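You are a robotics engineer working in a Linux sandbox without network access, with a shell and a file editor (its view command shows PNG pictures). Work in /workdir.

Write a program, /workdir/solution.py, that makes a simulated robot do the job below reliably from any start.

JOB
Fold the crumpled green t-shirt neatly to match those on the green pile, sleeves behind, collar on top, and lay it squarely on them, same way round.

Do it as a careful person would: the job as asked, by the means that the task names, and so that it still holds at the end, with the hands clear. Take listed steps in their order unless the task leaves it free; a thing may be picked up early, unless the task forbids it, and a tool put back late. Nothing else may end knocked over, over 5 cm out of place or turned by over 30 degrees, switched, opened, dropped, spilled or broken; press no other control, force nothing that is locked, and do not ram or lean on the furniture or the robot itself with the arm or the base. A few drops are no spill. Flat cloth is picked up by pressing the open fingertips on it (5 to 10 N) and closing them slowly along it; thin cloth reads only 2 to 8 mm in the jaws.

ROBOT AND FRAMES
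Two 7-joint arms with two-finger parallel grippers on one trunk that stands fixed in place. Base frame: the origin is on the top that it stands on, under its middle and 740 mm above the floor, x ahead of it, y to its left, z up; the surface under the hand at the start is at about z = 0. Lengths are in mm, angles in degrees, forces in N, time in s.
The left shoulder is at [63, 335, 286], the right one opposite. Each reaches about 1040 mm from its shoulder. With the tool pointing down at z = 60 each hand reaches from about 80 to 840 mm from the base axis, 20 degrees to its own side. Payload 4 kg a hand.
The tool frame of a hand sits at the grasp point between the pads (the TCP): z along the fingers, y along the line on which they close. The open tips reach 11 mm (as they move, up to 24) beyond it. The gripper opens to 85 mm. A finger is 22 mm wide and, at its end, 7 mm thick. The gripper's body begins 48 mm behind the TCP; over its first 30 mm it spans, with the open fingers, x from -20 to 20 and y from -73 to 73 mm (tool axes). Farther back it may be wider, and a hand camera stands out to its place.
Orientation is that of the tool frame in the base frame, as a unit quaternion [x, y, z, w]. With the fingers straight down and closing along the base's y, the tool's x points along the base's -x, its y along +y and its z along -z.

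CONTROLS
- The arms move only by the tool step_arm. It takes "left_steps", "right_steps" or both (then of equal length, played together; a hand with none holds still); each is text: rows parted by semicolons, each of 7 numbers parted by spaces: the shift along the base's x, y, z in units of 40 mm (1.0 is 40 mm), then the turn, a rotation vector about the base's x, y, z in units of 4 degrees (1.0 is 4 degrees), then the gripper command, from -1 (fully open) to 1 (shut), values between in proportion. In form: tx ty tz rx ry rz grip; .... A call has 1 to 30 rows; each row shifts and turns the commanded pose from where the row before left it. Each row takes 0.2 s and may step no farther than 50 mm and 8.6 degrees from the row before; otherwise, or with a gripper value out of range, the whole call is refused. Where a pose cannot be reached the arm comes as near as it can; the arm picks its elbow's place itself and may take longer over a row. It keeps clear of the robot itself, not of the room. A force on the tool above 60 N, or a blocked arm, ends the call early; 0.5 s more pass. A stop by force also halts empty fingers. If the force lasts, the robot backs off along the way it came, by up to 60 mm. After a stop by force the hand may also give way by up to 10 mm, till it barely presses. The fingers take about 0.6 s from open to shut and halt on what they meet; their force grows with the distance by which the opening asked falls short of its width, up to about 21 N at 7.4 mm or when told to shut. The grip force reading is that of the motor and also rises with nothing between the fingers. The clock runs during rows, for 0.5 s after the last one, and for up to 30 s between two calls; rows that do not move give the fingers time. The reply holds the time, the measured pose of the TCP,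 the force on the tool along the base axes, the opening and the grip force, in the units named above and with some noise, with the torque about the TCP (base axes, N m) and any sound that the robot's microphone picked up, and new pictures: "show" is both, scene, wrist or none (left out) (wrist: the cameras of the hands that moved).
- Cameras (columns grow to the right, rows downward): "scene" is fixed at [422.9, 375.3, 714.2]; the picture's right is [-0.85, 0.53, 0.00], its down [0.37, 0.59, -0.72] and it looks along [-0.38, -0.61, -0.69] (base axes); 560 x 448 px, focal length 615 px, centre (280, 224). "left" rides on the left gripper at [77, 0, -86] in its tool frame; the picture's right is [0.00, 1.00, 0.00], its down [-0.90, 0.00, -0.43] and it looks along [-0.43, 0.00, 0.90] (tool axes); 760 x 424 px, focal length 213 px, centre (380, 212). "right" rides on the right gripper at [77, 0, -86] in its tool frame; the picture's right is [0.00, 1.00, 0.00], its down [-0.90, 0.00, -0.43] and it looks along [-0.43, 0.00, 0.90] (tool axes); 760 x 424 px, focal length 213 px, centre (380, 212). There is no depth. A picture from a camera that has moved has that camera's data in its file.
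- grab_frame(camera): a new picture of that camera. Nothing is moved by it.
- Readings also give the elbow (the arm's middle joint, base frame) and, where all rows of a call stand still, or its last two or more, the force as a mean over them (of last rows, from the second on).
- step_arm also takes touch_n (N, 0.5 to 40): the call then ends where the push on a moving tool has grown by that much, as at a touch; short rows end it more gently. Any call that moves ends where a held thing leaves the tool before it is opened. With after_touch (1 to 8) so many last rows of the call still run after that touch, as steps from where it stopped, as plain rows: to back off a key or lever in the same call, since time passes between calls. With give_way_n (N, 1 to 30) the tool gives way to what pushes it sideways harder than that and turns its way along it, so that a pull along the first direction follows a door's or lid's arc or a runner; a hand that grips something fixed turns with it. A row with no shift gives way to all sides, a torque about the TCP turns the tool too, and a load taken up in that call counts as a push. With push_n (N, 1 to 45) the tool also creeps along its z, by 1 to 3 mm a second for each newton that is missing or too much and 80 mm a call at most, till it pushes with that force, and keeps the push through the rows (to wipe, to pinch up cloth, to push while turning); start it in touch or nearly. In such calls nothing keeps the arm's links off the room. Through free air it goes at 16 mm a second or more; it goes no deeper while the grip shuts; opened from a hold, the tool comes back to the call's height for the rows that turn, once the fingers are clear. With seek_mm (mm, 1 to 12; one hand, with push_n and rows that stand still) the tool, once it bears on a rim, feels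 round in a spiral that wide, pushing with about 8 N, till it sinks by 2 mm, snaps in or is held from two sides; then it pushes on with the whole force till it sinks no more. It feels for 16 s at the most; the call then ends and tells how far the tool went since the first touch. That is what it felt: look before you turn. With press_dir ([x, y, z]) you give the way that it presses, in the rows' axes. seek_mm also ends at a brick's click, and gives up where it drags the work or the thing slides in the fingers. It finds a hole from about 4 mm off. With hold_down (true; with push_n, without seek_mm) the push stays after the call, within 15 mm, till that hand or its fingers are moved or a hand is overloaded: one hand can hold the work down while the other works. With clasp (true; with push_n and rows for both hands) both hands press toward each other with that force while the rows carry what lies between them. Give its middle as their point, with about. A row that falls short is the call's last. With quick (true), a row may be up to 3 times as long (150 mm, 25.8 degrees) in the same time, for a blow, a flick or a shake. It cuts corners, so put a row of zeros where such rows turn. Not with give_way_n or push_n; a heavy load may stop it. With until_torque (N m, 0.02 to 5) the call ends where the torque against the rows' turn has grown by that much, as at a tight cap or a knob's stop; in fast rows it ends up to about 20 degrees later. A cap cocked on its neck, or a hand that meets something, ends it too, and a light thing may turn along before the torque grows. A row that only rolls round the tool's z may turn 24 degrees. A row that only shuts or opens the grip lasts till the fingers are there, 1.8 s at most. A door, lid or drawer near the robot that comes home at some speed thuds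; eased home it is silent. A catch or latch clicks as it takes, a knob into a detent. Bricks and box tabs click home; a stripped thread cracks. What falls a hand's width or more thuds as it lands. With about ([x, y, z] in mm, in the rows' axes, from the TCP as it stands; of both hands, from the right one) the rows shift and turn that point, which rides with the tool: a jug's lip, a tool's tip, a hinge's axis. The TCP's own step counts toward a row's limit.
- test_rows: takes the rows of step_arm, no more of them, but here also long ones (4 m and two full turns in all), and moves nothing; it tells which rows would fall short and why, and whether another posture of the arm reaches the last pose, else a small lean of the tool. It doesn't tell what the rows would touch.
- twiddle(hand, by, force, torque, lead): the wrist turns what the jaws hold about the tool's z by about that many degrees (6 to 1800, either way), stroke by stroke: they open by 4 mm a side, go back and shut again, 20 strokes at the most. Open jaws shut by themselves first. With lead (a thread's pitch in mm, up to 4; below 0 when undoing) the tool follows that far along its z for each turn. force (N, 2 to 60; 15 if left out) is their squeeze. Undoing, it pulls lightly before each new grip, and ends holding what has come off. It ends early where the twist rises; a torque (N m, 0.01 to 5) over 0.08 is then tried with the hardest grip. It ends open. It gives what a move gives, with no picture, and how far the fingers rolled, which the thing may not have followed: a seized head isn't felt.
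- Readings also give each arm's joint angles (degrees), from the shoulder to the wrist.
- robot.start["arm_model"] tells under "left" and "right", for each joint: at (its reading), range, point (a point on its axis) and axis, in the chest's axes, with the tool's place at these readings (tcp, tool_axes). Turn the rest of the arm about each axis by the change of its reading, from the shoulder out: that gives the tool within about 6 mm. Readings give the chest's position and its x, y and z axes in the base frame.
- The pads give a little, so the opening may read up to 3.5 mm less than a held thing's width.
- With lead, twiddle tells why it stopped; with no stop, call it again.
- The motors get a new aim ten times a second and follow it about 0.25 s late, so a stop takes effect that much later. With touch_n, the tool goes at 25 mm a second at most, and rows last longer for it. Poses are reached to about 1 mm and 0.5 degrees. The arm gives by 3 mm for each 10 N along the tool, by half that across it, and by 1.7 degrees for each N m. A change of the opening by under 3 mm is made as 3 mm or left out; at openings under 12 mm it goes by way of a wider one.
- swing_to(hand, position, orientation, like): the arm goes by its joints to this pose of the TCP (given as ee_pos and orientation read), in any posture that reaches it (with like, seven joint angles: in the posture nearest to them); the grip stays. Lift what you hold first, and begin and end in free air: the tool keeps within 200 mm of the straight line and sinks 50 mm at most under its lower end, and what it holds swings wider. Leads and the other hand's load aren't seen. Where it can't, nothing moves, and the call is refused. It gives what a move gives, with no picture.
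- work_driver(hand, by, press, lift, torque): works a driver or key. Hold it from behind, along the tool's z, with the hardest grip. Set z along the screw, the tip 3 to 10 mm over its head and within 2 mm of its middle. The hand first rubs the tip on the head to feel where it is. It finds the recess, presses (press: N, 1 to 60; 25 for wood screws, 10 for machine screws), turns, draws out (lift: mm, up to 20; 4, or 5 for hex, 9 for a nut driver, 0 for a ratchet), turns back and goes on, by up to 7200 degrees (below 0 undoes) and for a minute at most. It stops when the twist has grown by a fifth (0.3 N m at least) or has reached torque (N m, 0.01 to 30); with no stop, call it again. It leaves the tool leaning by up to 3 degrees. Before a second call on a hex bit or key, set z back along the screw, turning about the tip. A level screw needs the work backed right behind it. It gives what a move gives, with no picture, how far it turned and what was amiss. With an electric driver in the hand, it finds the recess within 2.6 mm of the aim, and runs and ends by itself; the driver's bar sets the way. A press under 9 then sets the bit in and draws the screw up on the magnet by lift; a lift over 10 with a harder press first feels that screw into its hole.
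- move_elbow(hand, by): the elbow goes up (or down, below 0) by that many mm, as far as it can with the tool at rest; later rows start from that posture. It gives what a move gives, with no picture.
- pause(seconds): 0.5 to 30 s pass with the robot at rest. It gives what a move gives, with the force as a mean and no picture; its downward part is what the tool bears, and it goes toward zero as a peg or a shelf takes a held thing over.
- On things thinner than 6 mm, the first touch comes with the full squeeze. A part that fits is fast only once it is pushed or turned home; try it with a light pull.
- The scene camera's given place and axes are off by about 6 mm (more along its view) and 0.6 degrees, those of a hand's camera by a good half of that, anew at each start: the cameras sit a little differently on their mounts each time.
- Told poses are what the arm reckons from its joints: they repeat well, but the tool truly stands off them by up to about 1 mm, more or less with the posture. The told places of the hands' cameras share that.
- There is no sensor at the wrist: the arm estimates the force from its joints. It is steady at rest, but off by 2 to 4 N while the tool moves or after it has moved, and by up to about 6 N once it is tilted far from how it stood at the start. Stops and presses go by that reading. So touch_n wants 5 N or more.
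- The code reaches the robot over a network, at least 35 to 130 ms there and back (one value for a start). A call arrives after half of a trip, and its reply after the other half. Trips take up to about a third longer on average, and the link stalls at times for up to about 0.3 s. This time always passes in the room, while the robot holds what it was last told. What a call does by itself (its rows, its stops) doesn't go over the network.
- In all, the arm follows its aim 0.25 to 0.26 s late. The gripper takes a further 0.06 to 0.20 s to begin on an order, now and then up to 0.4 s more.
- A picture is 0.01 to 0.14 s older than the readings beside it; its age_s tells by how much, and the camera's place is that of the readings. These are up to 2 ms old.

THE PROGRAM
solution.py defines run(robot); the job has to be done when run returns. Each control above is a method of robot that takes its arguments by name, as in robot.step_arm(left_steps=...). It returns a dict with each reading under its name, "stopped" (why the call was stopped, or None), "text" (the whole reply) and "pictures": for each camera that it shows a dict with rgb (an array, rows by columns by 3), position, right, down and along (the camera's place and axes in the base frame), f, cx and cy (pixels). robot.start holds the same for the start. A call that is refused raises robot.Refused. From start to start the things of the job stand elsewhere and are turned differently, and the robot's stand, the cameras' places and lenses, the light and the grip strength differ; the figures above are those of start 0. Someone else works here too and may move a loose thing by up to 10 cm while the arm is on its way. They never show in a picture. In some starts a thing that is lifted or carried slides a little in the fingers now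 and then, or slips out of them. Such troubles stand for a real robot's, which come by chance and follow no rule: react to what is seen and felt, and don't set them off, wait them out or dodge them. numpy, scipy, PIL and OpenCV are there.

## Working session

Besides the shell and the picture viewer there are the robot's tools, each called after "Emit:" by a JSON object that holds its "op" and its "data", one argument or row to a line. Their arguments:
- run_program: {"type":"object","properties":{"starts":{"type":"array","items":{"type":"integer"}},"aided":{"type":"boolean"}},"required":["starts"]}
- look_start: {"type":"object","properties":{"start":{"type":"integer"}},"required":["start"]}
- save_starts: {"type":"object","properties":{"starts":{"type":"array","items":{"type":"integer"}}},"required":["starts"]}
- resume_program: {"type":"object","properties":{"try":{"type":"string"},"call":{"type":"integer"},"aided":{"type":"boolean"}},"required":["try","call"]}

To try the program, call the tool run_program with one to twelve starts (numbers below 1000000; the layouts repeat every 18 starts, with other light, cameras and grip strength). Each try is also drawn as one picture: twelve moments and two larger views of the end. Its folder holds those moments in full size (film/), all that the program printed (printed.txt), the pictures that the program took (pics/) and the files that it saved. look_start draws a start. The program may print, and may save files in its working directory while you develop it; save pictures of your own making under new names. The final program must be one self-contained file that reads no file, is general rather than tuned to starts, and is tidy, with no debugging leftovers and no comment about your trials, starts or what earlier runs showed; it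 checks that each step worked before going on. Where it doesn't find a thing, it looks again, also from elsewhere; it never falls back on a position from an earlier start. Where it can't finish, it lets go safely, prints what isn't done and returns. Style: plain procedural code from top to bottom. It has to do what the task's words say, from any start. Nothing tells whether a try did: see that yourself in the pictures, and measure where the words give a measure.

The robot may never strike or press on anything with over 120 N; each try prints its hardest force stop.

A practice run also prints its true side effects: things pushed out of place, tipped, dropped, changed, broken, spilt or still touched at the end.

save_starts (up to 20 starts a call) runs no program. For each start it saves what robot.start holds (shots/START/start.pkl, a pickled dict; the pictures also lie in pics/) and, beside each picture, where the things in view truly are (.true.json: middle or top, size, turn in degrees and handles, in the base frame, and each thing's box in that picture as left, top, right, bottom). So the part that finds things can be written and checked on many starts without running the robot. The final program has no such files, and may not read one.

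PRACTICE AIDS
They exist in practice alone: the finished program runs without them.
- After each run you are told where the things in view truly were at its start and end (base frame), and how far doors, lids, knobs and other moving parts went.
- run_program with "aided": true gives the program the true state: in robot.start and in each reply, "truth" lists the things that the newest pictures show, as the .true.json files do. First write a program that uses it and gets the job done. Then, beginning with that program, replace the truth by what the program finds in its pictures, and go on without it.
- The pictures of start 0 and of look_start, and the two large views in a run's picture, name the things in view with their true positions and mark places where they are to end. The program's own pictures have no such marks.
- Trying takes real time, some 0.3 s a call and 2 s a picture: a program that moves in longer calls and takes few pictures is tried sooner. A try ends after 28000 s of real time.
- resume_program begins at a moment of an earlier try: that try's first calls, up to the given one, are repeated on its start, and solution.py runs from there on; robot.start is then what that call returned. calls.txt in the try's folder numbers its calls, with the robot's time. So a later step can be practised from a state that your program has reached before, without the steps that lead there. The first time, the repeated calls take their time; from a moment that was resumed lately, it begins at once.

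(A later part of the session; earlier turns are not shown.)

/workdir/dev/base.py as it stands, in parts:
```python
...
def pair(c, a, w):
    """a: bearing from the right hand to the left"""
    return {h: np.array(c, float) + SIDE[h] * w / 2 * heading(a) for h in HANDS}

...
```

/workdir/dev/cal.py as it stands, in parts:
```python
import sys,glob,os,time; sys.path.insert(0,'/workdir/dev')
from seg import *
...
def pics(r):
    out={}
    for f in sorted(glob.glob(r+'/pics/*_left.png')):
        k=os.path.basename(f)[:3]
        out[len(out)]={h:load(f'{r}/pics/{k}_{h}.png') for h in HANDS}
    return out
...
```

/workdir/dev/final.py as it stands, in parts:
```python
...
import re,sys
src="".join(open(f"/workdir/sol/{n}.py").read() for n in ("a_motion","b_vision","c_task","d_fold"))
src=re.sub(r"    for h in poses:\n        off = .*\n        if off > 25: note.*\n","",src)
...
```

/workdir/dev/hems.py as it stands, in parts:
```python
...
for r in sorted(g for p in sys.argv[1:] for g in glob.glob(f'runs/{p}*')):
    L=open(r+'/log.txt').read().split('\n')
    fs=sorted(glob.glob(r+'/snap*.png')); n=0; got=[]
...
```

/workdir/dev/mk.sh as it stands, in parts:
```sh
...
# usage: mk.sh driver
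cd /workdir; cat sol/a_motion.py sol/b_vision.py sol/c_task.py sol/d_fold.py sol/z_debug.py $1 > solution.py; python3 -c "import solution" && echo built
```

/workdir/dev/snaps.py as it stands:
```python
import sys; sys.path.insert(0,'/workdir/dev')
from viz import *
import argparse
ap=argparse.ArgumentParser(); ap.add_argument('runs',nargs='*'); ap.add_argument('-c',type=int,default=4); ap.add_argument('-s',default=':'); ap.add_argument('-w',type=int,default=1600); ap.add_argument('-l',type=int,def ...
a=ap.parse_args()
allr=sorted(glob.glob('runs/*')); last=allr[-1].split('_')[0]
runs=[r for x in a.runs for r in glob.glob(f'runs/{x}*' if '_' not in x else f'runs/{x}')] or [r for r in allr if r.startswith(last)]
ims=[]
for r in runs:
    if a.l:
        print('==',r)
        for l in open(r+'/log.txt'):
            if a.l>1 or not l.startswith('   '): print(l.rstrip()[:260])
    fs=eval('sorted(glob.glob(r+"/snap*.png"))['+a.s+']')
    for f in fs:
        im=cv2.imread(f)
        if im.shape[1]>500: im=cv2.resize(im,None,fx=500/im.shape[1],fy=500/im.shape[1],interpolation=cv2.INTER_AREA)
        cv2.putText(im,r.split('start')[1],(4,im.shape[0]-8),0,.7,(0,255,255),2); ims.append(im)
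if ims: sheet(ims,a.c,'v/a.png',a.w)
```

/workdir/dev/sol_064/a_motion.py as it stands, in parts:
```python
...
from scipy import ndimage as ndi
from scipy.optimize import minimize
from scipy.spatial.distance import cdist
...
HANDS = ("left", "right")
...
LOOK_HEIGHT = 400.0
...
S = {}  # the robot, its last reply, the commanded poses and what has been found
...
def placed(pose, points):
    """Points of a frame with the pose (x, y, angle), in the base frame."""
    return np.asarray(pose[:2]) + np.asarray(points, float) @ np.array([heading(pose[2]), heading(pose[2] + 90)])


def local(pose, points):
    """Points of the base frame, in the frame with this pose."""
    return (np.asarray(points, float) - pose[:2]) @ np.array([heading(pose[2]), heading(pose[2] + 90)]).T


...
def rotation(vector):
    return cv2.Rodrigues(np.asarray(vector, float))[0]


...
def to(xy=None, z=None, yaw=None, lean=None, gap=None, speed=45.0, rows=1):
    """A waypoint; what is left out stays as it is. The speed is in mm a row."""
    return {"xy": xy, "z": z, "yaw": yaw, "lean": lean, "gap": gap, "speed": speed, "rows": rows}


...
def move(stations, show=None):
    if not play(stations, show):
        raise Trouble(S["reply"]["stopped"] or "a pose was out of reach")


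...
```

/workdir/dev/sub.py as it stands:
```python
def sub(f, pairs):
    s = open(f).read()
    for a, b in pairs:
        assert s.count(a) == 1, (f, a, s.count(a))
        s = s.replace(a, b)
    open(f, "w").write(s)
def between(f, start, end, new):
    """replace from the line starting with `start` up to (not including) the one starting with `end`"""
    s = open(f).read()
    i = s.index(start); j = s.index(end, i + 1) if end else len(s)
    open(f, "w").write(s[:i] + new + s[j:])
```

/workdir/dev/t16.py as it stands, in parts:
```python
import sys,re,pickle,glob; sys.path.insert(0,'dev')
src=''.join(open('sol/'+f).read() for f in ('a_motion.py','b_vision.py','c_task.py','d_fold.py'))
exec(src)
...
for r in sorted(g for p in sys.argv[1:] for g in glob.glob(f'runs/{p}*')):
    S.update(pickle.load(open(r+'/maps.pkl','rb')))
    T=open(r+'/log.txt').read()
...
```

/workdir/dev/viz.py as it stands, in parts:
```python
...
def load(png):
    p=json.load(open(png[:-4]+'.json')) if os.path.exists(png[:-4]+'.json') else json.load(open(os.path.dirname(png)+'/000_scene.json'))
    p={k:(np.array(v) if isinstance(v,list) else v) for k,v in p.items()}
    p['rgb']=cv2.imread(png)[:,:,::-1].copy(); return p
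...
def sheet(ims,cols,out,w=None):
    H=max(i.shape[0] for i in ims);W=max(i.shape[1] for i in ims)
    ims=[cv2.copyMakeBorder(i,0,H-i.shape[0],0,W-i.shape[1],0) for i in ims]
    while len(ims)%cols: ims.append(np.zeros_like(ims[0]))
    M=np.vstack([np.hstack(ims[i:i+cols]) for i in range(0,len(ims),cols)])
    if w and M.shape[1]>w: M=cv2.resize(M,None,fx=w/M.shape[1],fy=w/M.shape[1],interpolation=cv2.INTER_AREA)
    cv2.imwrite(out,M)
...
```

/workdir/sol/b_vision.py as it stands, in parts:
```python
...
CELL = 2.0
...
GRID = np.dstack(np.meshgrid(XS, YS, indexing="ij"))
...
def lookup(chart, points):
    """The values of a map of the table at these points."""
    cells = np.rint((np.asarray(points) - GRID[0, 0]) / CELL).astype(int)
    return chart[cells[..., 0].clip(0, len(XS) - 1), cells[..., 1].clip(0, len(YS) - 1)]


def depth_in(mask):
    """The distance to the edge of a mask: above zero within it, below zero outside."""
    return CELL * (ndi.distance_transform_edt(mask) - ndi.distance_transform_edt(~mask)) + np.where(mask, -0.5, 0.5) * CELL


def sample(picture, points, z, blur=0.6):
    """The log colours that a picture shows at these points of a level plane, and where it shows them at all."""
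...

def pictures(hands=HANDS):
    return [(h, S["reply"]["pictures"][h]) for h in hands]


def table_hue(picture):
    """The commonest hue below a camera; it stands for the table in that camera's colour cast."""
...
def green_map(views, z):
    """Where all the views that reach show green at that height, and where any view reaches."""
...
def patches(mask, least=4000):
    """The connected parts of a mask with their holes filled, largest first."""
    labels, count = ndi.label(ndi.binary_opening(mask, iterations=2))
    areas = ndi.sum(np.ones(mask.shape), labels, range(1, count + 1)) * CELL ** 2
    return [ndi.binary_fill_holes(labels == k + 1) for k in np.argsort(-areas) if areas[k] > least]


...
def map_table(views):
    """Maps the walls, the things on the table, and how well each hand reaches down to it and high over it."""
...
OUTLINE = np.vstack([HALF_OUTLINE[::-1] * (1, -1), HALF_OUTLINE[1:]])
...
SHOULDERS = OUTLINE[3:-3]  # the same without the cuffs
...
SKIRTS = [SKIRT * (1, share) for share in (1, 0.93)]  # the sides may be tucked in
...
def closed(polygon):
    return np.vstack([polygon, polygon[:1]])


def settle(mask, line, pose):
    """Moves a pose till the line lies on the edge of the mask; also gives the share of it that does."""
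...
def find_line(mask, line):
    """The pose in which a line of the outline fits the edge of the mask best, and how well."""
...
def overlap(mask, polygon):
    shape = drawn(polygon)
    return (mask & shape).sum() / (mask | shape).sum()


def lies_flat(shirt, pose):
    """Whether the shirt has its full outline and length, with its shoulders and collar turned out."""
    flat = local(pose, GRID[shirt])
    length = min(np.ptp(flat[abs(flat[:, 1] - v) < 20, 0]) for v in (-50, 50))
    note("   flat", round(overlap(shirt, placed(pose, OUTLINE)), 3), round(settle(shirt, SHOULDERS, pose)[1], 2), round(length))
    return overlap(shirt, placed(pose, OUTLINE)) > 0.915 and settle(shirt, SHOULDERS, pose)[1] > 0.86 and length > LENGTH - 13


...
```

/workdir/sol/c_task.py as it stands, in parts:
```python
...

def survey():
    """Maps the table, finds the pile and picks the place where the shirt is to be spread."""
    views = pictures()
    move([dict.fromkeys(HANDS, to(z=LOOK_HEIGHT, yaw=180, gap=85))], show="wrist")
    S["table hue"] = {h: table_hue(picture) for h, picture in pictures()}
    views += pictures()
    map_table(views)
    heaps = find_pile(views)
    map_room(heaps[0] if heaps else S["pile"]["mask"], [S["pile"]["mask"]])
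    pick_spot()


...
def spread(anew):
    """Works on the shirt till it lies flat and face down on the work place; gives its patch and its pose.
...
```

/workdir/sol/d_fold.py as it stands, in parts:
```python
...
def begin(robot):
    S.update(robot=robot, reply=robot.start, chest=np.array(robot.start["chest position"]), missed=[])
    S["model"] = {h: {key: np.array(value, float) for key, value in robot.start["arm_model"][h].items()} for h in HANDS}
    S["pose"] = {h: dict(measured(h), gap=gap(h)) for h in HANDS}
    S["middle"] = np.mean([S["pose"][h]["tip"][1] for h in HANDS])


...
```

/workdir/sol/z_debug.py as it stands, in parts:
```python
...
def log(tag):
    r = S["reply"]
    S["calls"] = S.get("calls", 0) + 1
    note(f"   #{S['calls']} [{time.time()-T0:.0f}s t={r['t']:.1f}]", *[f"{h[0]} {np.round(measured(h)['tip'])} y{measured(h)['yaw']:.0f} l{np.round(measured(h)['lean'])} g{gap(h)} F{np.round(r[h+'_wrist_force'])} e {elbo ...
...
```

```bash
cd /workdir; python3 - <<'E'
import sys; sys.path.insert(0,'dev')
from sub import *
sub('sol/a_motion.py',[("from scipy.optimize import minimize","from scipy.optimize import least_squares, minimize")])
sub('sol/b_vision.py',[('''def pictures(hands=HANDS):
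    return [(h, S["reply"]["pictures"][h]) for h in hands]
''','''def camera_axes(picture):
    return np.array([picture["right"], picture["down"], picture["along"]], float)


def remounted(views, errors):
    """The views with each hand's camera moved by its error: a shift and a turn, in the camera's axes."""
    moved = []
    for h, picture in views:
        axes = camera_axes(picture)
        right, down, along = rotation(-np.radians(errors[h][3:])) @ axes
        moved.append((h, dict(picture, position=picture["position"] + errors[h][:3] @ axes, right=right, down=down, along=along)))
    return moved


def pictures(hands=HANDS):
    return remounted([(h, S["reply"]["pictures"][h]) for h in hands], S["mount errors"])


def landmarks(picture):
    """Small marks on the things below a camera: their places, the rays to them in its axes, and their looks."""
    colours, shown = sample(picture, GRID, 30, 0.5)
    grey = colours.mean(axis=2)
    grey = np.clip(128 + 100 * (grey - cv2.GaussianBlur(grey, (0, 0), 20)), 0, 255).astype(np.uint8)
    near = np.linalg.norm(GRID - picture["position"][:2], axis=2) < 1.5 * picture["position"][2]
    sift = cv2.SIFT_create(contrastThreshold=0.02)
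    keys = sift.detect(grey, (ndi.binary_erosion(shown, iterations=8) & near).astype(np.uint8))
    keys = {key.pt: cv2.KeyPoint(*key.pt, key.size, 0, key.response, key.octave) for key in keys if key.size < 10}
    keys, looks = sift.compute(grey, list(keys.values()))
    places = GRID[0, 0] + CELL * (np.array([key.pt for key in keys]).reshape(-1, 2)[:, ::-1] - 0.25)
    return places, (np.c_[places, np.full(len(places), 30)] - picture["position"]) @ camera_axes(picture).T, looks


def mount_errors(views):
    """How each camera is off its told place: so that the rays from any two views to the same mark meet."""
    marks, pairs = [landmarks(picture) for _, picture in views], []
    for a, b in itertools.combinations([k for k, mark in enumerate(marks) if len(mark[0]) > 1], 2):
        unlike = cdist(marks[a][2], marks[b][2]) + 1000 * (cdist(marks[a][0], marks[b][0]) > 70)
        match, (best, second) = unlike.argmin(axis=1), np.sort(unlike, axis=1)[:, :2].T
        sure = (unlike.argmin(axis=0)[match] == np.arange(len(match))) & (best < np.minimum(0.7 * second, 250))
        pairs.append((a, b, marks[a][1][sure], marks[b][1][match[sure]]))

    def misfit(x, tolerance):
        cameras = [picture for _, picture in remounted(views, dict(zip(HANDS, x.reshape(2, 6))))]
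        parts = [x / np.tile([4, 4, 7, 0.4, 0.4, 0.4], 2)]
        for a, b, rays_a, rays_b in pairs:
            across = np.cross(rays_a @ camera_axes(cameras[a]), rays_b @ camera_axes(cameras[b]))
            miss = across @ (cameras[a]["position"] - cameras[b]["position"]) / np.linalg.norm(across, axis=1)
            parts.append(np.sign(miss) * np.sqrt(np.log1p((miss / tolerance) ** 2)))
        return np.concatenate(parts)

    errors = np.zeros(12)
    for tolerance in (8, 2.5, 1):
        errors = least_squares(misfit, errors, args=(tolerance,)).x
    note("mount errors", sum(len(pair[2]) for pair in pairs), errors)
    return dict(zip(HANDS, errors.reshape(2, 6)))
''')])
sub('sol/c_task.py',[('''def survey():
    """Maps the table, finds the pile and picks the place where the shirt is to be spread."""
    views = pictures()
    move([dict.fromkeys(HANDS, to(z=LOOK_HEIGHT, yaw=180, gap=85))], show="wrist")
    S["table hue"] = {h: table_hue(picture) for h, picture in pictures()}
    views += pictures()
    map_table(views)
''','''def look_round():
    """Turns both hands on the spot and calibrates their cameras on the way; gives the first and the last views."""
    first, views = dict(S["pose"]), []
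    S["mount errors"] = dict.fromkeys(HANDS, np.zeros(6))
    for share, lean in ((1, 0), (0.67, 0), (0.33, 10), (0, 25), (0, 0)):
        move([{h: to(z=LOOK_HEIGHT + share * (p["tip"][2] - LOOK_HEIGHT), yaw=180 + share * (p["yaw"] - 180), lean=(lean, 0), gap=85)
               for h, p in first.items()}], show="wrist")
        views += pictures()
    S["mount errors"] = mount_errors(views)
    return remounted(views[:2] + views[-2:], S["mount errors"])


def survey():
    """Maps the table, finds the pile and picks the place where the shirt is to be spread."""
    views = look_round()
    S["table hue"] = {h: table_hue(picture) for h, picture in views[-2:]}
    map_table(views)
''')])
E
grep -n "^   #[1-3] " runs/067_start109/log.txt runs/067_start108/log.txt | cut -c1-260
cat > dev/seg.py <<'E'
import sys,re,pickle,glob,json,os; sys.path.insert(0,'/workdir/dev')
from viz import load, sheet
src=''.join(open('/workdir/sol/'+f).read() for f in ('a_motion.py','b_vision.py','c_task.py','d_fold.py'))
exec(src)
def note(*a): pass
np.set_printoptions(precision=2,suppress=True,linewidth=200)
def look_pics(r):
    out=[]
    for f in sorted(glob.glob(r+'/pics/*_left.json'),key=lambda f:int(os.path.basename(f).split('_')[0])):
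        g=f.replace('_left','_right')
        if not os.path.exists(g): continue
        a,b=json.load(open(f)),json.load(open(g))
        if abs(a['position'][1]-b['position'][1]-300)<25 and a['position'][2]>490 and b['position'][2]>490: out.append(int(os.path.basename(f).split('_')[0]))
    return out
def looks(r):
    """(snap no, log line, picture number, true corners, neck) for every look of a run"""
    S.update(pickle.load(open(r+'/maps.pkl','rb')))
    pics=look_pics(r); out=[];n=0;i=-1;tr=None
    for l in open(r+'/log.txt'):
        if l.startswith(('   truth','   look')): tr=l; i+=1
        if l.startswith(('pile ','SPREAD','CHECK','INSPECT')):
            n+=1
            if l.startswith(('SPREAD','CHECK')):
                out.append((n,l,pics[i],*((np.array(eval(tr[9:tr.index('neck')])),np.array(eval(tr[tr.index('neck')+4:tr.index('open')]))) if 'neck' in tr else (None,None))))
    return out
def views_of(r,k): return [(h,load(f'{r}/pics/{k:03d}_{h}.png')) for h in HANDS]
def errors_of(n):
    f=f'/workdir/cache/err{n}.pkl'
    if not os.path.exists(f):
        r=f'/workdir/runs/067_start{n}'
        ks=sorted(int(os.path.basename(f)[:3]) for f in glob.glob(r+'/pics/*_left.png'))[:5]
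        pickle.dump(mount_errors([v for k in ks for v in views_of(r,k)]),open(f,'wb'))
    return pickle.load(open(f,'rb'))
E
cat > dev/t21.py <<'E'
from seg import *
for n in (108,109,110,112,113,115,123,124):
    r=f'/workdir/runs/066_start{n}'; E=errors_of(n); print(n,E['left'],E['right'])
    L=looks(r); print('  ',len(look_pics(r)),sum(l.startswith('   truth') for l in open(r+'/log.txt')))
    for sn,l,k,tc,neck in L:
        if not l.startswith('SPREAD') or "['hem']" not in l: continue
        views=remounted(views_of(r,k),E); green,seen=green_map(views,4)
        shirt=[p for p in patches(green,6000) if (p&S['pile']['mask']).sum()<0.2*S['pile']['mask'].sum()][0]
        skirt,fit=max((find_line(shirt,line) for line in SKIRTS),key=lambda f:f[1])
        whole=settle(shirt,closed(OUTLINE),skirt)[0]; flat=local(whole,GRID[shirt])
        length=[np.ptp(flat[abs(flat[:,1]-v)<20,0]) for v in (-50,50)]
        print('   ',sn,k,'ov %.3f sh %.2f len %.0f %.0f'%(overlap(shirt,placed(whole,OUTLINE)),settle(shirt,SHOULDERS,whole)[1],*length),'true',np.round(local(whole,np.r_[tc,[neck]][:,:2])).astype(int).tolist(),lookup(depth_in(shirt),tc[:,:2]).round())
E
cd dev; timeout 560 python3 t21.py
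```

```text
runs/067_start109/log.txt:1:   #1 [7s t=6.7] l [453.  77. 336.] y50 l[-0.  0.] g85.3 F[0. 1. 2.] e 17 j 28 22 -8 70 3 89 95 | r [ 412. -354.  333.] y110 l[-0. -0.] g85.3 F[ 0.  1. -1.] e 22 j 127 -7 128 93 6 83 -70 |
runs/067_start109/log.txt:2:   #2 [10s t=8.4] l [453.  76. 340.] y60 l[0. 0.] g85.3 F[ 0. -0.  1.] e 13 j 29 22 -6 69 2 90 85 | r [ 412. -355.  340.] y60 l[ 0. -0.] g85.3 F[ 0.  1. -2.] e 15 j 131 -6 133 91 5 84 -118 |
runs/067_start109/log.txt:3:   #3 [13s t=10.7] l [454.  76. 370.] y120 l[10. -0.] g85.3 F[ 1. -0.  2.] e -2 j 39 15 4 74 5 83 24 | r [ 413. -354.  371.] y120 l[10. -0.] g85.3 F[-0.  3. -0.] e -47 j 128 5 141 95 -6 79 -46 |
runs/067_start108/log.txt:1:   #1 [4s t=2.2] l [460.  11. 341.] y60 l[-0.  0.] g85.2 F[-1.  0. -1.] e -18 j 44 28 12 59 -6 94 86 | r [ 413. -422.  341.] y60 l[0. 0.] g85.2 F[ 1. -1. -0.] e -75 j 42 12 71 90 -11 86 -91 |
runs/067_start108/log.txt:2:   #2 [7s t=4.4] l [461.  11. 370.] y120 l[10. -0.] g85.2 F[-1.  0. -1.] e -39 j 58 22 26 65 -4 86 25 | r [ 414. -422.  371.] y120 l[10. -0.] g85.2 F[ 1. -1. -2.] e 26 j 46 -5 60 94 2 79 -46 |
runs/067_start108/log.txt:3:   #3 [9s t=6.8] l [460.  11. 401.] y180 l[25. -0.] g85.2 F[-0. -0. -1.] e -49 j 80 14 40 76 7 73 -43 | r [ 413. -423.  400.] y180 l[14.  3.] g85.2 F[ 1. -1. -0.] e 114 j 64 -17 64 92 12 81 1 |
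108 [-1.79  4.86  0.51 -0.57  0.22  0.69] [-3.17 -4.35 -1.66 -0.01 -0.06  0.48]
   34 34
    17 225 ov 0.917 sh 0.77 len 376 354 true [[387, 152], [380, -133], [88, -203], [89, 193], [17, -15]] [-5. -1.  3.  1.]
    20 250 ov 0.937 sh 0.94 len 380 382 true [[386, 147], [380, -132], [80, -202], [88, 212], [15, -8]] [-3.  1. -2. -2.]
    22 273 ov 0.934 sh 0.94 len 381 379 true [[387, 147], [385, -139], [83, -203], [88, 213], [15, -6]] [-5. -3.  1. -2.]
    24 293 ov 0.934 sh 0.94 len 381 380 true [[388, 149], [384, -136], [85, -204], [84, 211], [15, -7]] [-5. -2. -1. -2.]
    27 334 ov 0.922 sh 0.96 len 377 376 true [[376, 144], [387, -141], [96, -211], [106, 212], [17, 4]] [-3. -2.  3. -6.]
    29 354 ov 0.939 sh 0.98 len 380 378 true [[376, 146], [387, -135], [92, -213], [99, 216], [16, 6]] [-5. -1.  2. -2.]
    31 376 ov 0.938 sh 0.94 len 376 374 true [[381, 146], [391, -138], [93, -212], [126, 208], [16, 9]] [-3. -2.  2. -2.]
    33 397 ov 0.954 sh 1.00 len 383 382 true [[381, 143], [389, -142], [91, -215], [99, 221], [12, 4]] [-5. -3.  2. -1.]
109 [ 0.86 -2.65 -8.05  0.18  0.   -0.37] [ 1.01 -1.45  2.07 -0.78  0.48  0.04]
   36 36
    10 124 ov 0.929 sh 0.96 len 378 378 true [[384, 149], [383, -132], [93, -218], [90, 210], [17, -6]] [-3. -1. -1.  1.]
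    12 147 ov 0.935 sh 0.94 len 370 372 true [[391, 145], [390, -135], [104, -184], [90, 215], [20, -9]] [-3. -1. 15. -1.]
    14 170 ov 0.943 sh 0.92 len 385 383 true [[390, 145], [386, -144], [104, -196], [90, 216], [14, -5]] [-2. -5.  7.  3.]
    16 191 ov 0.941 sh 0.92 len 384 382 true [[388, 151], [386, -136], [107, -201], [89, 219], [14, -2]] [-5. -3.  5. -2.]
    19 232 ov 0.943 sh 1.00 len 374 380 true [[385, 142], [390, -143], [106, -210], [95, 221], [18, 1]] [-7. -1.  5. -2.]
    22 256 ov 0.954 sh 1.00 len 382 382 true [[386, 144], [388, -143], [103, -215], [92, 222], [15, 1]] [-5. -1.  5. -3.]
    24 276 ov 0.955 sh 1.00 len 380 384 true [[386, 142], [390, -144], [104, -217], [91, 221], [13, 1]] [-6. -5.  5. -5.]
    26 300 ov 0.955 sh 1.00 len 377 381 true [[386, 142], [390, -139], [109, -219], [91, 220], [16, -2]] [-6. -2.  3. -3.]
    28 324 ov 0.961 sh 1.00 len 380 382 true [[385, 144], [389, -142], [103, -215], [88, 222], [14, -1]] [-5. -3.  5. -1.]
    30 346 ov 0.957 sh 1.00 len 380 381 true [[387, 140], [387, -145], [104, -218], [95, 223], [16, -2]] [-3. -5.  5. -3.]
    32 367 ov 0.959 sh 1.00 len 379 381 true [[383, 144], [393, -139], [106, -215], [94, 225], [15, 0]] [-1. -3.  7. -2.]
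    34 387 ov 0.959 sh 1.00 len 378 382 true [[389, 148], [390, -139], [108, -217], [92, 225], [16, -1]] [-5. -6.  6. -1.]
110 [-2.48  1.88 -1.61  0.25 -0.06  0.12] [-2.41 -3.66 -8.22  0.21 -0.06 -0.12]
   35 35
    7 83 ov 0.919 sh 0.75 len 365 377 true [[388, -146], [380, 141], [79, 214], [91, -199], [16, 9]] [-2. -1. -2.  5.]
    10 124 ov 0.961 sh 1.00 len 380 382 true [[384, 143], [379, -140], [92, -226], [93, 216], [12, -5]] [-1.  2. -1.  1.]
    12 146 ov 0.963 sh 0.98 len 380 382 true [[382, 146], [385, -143], [90, -224], [92, 217], [12, -5]] [-2.  1. -1.  1.]
    14 170 ov 0.952 sh 1.00 len 377 387 true [[388, 149], [382, -135], [93, -223], [93, 216], [12, -3]] [-2. -1. -1.  1.]
    16 191 ov 0.956 sh 1.00 len 384 386 true [[386, 147], [384, -133], [88, -224], [90, 216], [10, -2]] [-5.  1. -1.  2.]
    32 375 ov 0.909 sh 0.87 len 369 371 true [[383, -152], [381, 137], [64, 187], [85, -193], [18, 23]] [-3. -1. -2.  1.]
112 [ 0.57 -0.45 -0.66 -0.07 -0.37 -0.37] [ 1.38 -1.88  0.04 -0.57 -0.42 -0.16]
   12 13
    6 65 ov 0.936 sh 0.67 len 378 356 true [[383, 145], [380, -141], [97, -211], [89, 215], [15, -1]] [-1. -2.  8.  3.]
    8 89 ov 0.956 sh 1.00 len 384 384 true [[384, 144], [380, -146], [99, -219], [90, 221], [11, -3]] [-1. -5.  5. -1.]
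113 [ 0.27  0.08  3.35 -0.39 -0.4   0.36] [-1.    0.38  0.19  0.12 -0.1   0.19]
   39 40
    6 65 ov 0.937 sh 0.65 len 386 350 true [[382, 145], [383, -142], [93, -218], [80, 216], [20, 2]] [-1. -3.  2. -3.]
    8 90 ov 0.956 sh 0.88 len 386 380 true [[384, 141], [385, -139], [92, -219], [85, 215], [17, -1]] [-2. -1.  2. -1.]
    10 114 ov 0.956 sh 0.90 len 382 378 true [[384, 139], [385, -143], [91, -220], [88, 218], [16, 0]] [ 1. -1.  3. -2.]
    12 138 ov 0.954 sh 0.94 len 384 382 true [[384, 143], [384, -141], [92, -222], [86, 218], [15, -2]] [-1. -1.  3. -1.]
    15 180 ov 0.905 sh 0.67 len 381 351 true [[388, 149], [373, -132], [85, -210], [88, 211], [23, -10]] [-3.  5. -1.  2.]
    17 201 ov 0.940 sh 0.85 len 381 377 true [[388, 147], [383, -135], [84, -214], [90, 212], [20, -4]] [-5.  1.  2.  2.]
    19 222 ov 0.946 sh 0.85 len 382 380 true [[388, 150], [381, -139], [91, -214], [86, 213], [19, -10]] [-6.  1.  3. -1.]
    22 248 ov 0.944 sh 0.90 len 382 382 true [[387, 145], [386, -141], [90, -215], [83, 213], [16, -8]] [-2. -2. -1. -1.]
    30 330 ov 0.900 sh 0.69 len 374 370 true [[386, 141], [386, -132], [62, -164], [86, 207], [26, -17]] [-3. -6. -1.  2.]
    32 350 ov 0.941 sh 0.83 len 381 375 true [[389, 150], [385, -137], [96, -221], [81, 210], [20, -12]] [-5. -1.  1. -1.]
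    34 373 ov 0.949 sh 0.90 len 380 378 true [[390, 145], [381, -140], [93, -223], [87, 210], [18, -8]] [-2. -1.  1.  2.]
115 [ 1.36  3.21  0.19  0.11 -0.09 -0.08] [ 0.62  4.58 -6.45  0.24  0.04 -0.14]
   38 39
    7 84 ov 0.929 sh 0.81 len 376 362 true [[390, 147], [381, -125], [106, -218], [95, 212], [19, -2]] [-3.  3. -1. -1.]
    9 108 ov 0.956 sh 1.00 len 378 382 true [[395, 145], [382, -130], [100, -223], [95, 221], [16, -3]] [-5.  1.  1. -1.]
    20 207 ov 0.948 sh 1.00 len 380 382 true [[390, 148], [387, -130], [106, -216], [90, 217], [15, -4]] [-5.  1.  9. -1.]
    32 318 ov 0.915 sh 0.92 len 379 383 true [[396, 150], [381, -134], [62, -177], [94, 214], [19, -6]] [-7. -1.  2.  3.]
    34 338 ov 0.940 sh 0.94 len 385 383 true [[392, 148], [384, -137], [84, -182], [93, 215], [14, -5]] [-3. -1. 18. -1.]
123 [-1.02  0.8  -2.54  0.02 -0.12 -0.64] [-0.26  3.81  7.94  0.25  0.15 -0.13]
   15 16
    7 86 ov 0.922 sh 0.81 len 362 378 true [[379, -151], [383, 135], [91, 217], [89, -207], [14, 7]] [-1.  2. -1. -1.]
    11 142 ov 0.926 sh 0.96 len 382 384 true [[388, 148], [376, -138], [92, -206], [91, 208], [11, -5]] [-1.  1.  1. -1.]
124 [-0.46 -1.65  2.05 -0.28 -0.15  0.04] [ 2.12  2.47 -2.   -0.05 -0.28 -0.06]
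   18 19
    8 100 ov 0.870 sh 0.94 len 369 346 true [[380, -106], [364, 108], [82, 194], [92, -214], [18, 3]] [ 3.  3.  1. -1.]
    12 154 ov 0.913 sh 0.71 len 363 357 true [[390, 145], [385, -126], [95, -198], [87, 211], [40, -12]] [-1.  1. 11. -1.]
    14 176 ov 0.944 sh 0.96 len 381 379 true [[388, 144], [377, -136], [97, -213], [89, 216], [19, -7]] [1. 1. 1. 2.]
```

```bash
cd /workdir/dev; cat > t22.py <<'E'
from seg import *
ims=[]
for n,k in ((113,90),(113,201),(113,222),(113,350),(109,147),(110,375),(115,318),(124,154)):
    r=f'/workdir/runs/066_start{n}'; E=errors_of(n); S.update(pickle.load(open(r+'/maps.pkl','rb')))
    views=remounted(views_of(r,k),E); green,seen=green_map(views,4)
    shirt=[p for p in patches(green,6000) if (p&S['pile']['mask']).sum()<0.2*S['pile']['mask'].sum()][0]
    skirt,fit=max((find_line(shirt,line) for line in SKIRTS),key=lambda f:f[1])
    whole=settle(shirt,closed(OUTLINE),skirt)[0]
    P=placed(whole,np.dstack(np.meshgrid(np.arange(410,-30,-1.),np.arange(245,-245,-1.),indexing='ij')))
    im=np.hstack([(np.exp(sample(p,P[:,i*245:(i+1)*245],4,.3)[0])-4)*1.4 for i,(h,p) in enumerate(views)]).clip(0,255).astype(np.uint8)[:,:,::-1].copy()
    cv2.polylines(im,[np.c_[245-OUTLINE[:,1],410-OUTLINE[:,0]].astype(np.int32)],True,(0,0,255))
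    cv2.putText(im,f'{n} {k}',(4,16),0,.6,(255,255,0),2); ims.append(im)
sheet(ims,4,'/workdir/v/a.png')
E
python3 t22.py
```

```text
(no output)
```

View /workdir/v/a.png

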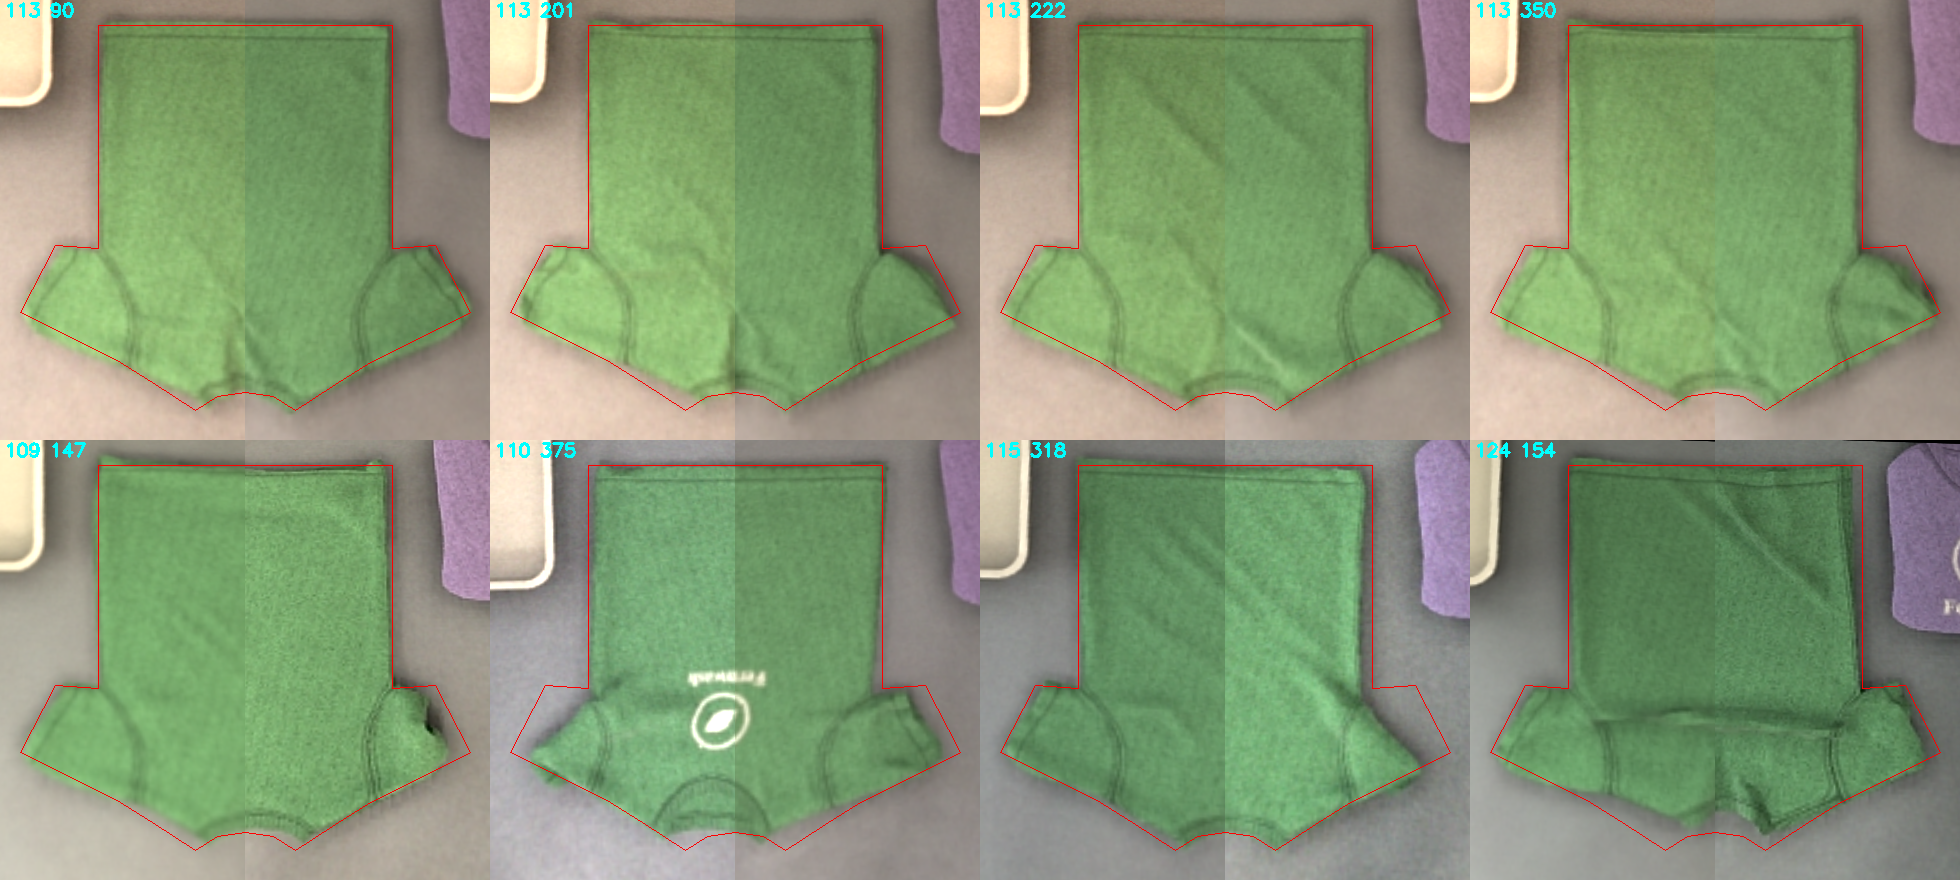

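```bash
cd /workdir; python3 - <<'E'
import sys; sys.path.insert(0,'dev')
from sub import *
sub('sol/b_vision.py',[("settle(shirt, SHOULDERS, pose)[1] > 0.86","settle(shirt, SHOULDERS, pose)[1] > 0.8")])
E
grep -v "^   #" runs/066_start110/log.txt | cut -c1-230 | grep -n "CHECK\|INSPECT\|TROUBLE\|flat\|felt\|pile\|chosen" | sed -n 14,60p; python3 dev/snaps.py 066_start110 -c 4 -w 2000 -s 15:23
```

```text
50:   chosen 12 -34 34 [(10, array([ 0.4, -2.5])), (353, array([0.3, 2.5]))]
54:   flat? 0.7285234787810309 [-87.4   9.4] 213.94082182523937 [175.1  54.   -2.3] [260.  36.   0.]
56:   chosen 4 -16 17 [(90, array([-2.5, -0. ])), (90, array([-2.5, -0. ]))]
59:   flat? 0.9441431122191153 [-0.5 -8.6] 221.119780300238 [261.1  30.7  -0.2] [260.  36.   0.]
60:   flat 0.944 1.0 370
62:   chosen 12 -29 30 [(7, array([ 0.3, -2.5])), (345, array([0.6, 2.4]))]
66:   flat? 0.8489065606361829 [-84.2   3.1] 216.0730826662967 [201.3  41.6  -0.7] [260.  36.   0.]
68:   chosen 4 -16 17 [(90, array([-2.5,  0. ])), (90, array([-2.5,  0. ]))]
71:   flat? 0.9375063133438837 [-5.5  7.9] 208.27559362501435 [258.2  26.8   1.9] [260.  36.   0.]
72:   flat 0.938 1.0 367
74:   chosen 8 -44 46 [(14, array([ 0.6, -2.4])), (350, array([0.4, 2.5]))]
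78:   flat? 0.7870151489928416 [-83.6   5.7] 215.21979009531756 [178.8  47.9  -1.5] [260.  36.   0.]
80:   chosen 4 -16 17 [(89, array([-2.5,  0. ])), (89, array([-2.5,  0. ]))]
83:   flat? 0.9448538070724404 [1.2 7.7] 213.49671494104618 [262.2  33.7   0.7] [260.  36.   0.]
84:   flat 0.945 1.0 374
85:   chosen 30 -35 38 [(181, array([13. , -2.3])), (361, array([12. , -2.4]))]
87:CHECK a side fold [267.4  33.8  -1.8] 0.77 0.895 50:-120/86 110:-219/86 180:-132/86 250:-126/88 310:-120/84 370:-117/84 u 5/384
88:   chosen 28 -30 31 [(-2, array([0.1, 2.5])), (358, array([0.1, 2.5]))]
90:CHECK a side fold [268.   27.1  -1.1] 0.97 0.965 50:-88/86 110:-89/87 180:-86/88 250:-88/90 310:-87/85 370:-86/84 u 5/384
91:   chosen 35 -33 35 [(269, array([ -2.7, -10. ])), (89, array([-2.3, 10. ]))]
93:CHECK the last fold [263.1  26.   -0.4] 0.9 0.915 50:-90/88 110:-89/91 180:-89/89 u 13/201
95:pile 52 (array([ 326.8, -384.7,  176.5]), array([198.2, 178.3]))
96:felt 60.39003675824297 52
98:CHECK the folded shirt [268.8  26.5  -0.6] 0.9 0.908 50:-90/88 110:-89/91 180:-89/89 u 9/196
99:   chosen 64 -19 33 [(254, array([  6.2, -12.1])), (269, array([9.4, 9.9]))]
101:INSPECT 76 52 10 536
102:TROUBLE the shirt does not lie face up on the pile
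112:   chosen 2 -44 63 [(156, array([-1. , -2.3])), (165, array([0., 0.]))]
117:   chosen 2 -44 103 [(167, array([0.6, 2.4])), (225, array([0., 0.]))]
121:   chosen 10 -18 18 [(150, array([-1.2, -2.2])), (368, array([-0.3,  2.5]))]
126:   chosen 25 -37 38 [(5, array([ 0.2, -2.5])), (68, array([-2.3,  0.9]))]
132:   chosen 1 -44 64 [(165, array([-0.6, -2.4])), (165, array([0., 0.]))]
137:   chosen 2 -44 103 [(163, array([0.7, 2.4])), (225, array([0., 0.]))]
141:   chosen 8 -18 35 [(158, array([-1. , -2.3])), (339, array([0.9, 2.3]))]
147:   chosen 24 -24 25 [(37, array([-1.7, -4.4])), (55, array([-2. ,  1.4]))]
151:   flat? 0.5775130011190837 [-124.9   15. ] 177.93231506256225 [138.7   5.2   7.8] [260.  36.   0.]
153:   chosen 4 -16 17 [(100, array([-2.5, -0.4])), (100, array([-2.5, -0.4]))]
159:   chosen 2 -44 64 [(-10, array([0.4, 2.5])), (165, array([0., 0.]))]
```

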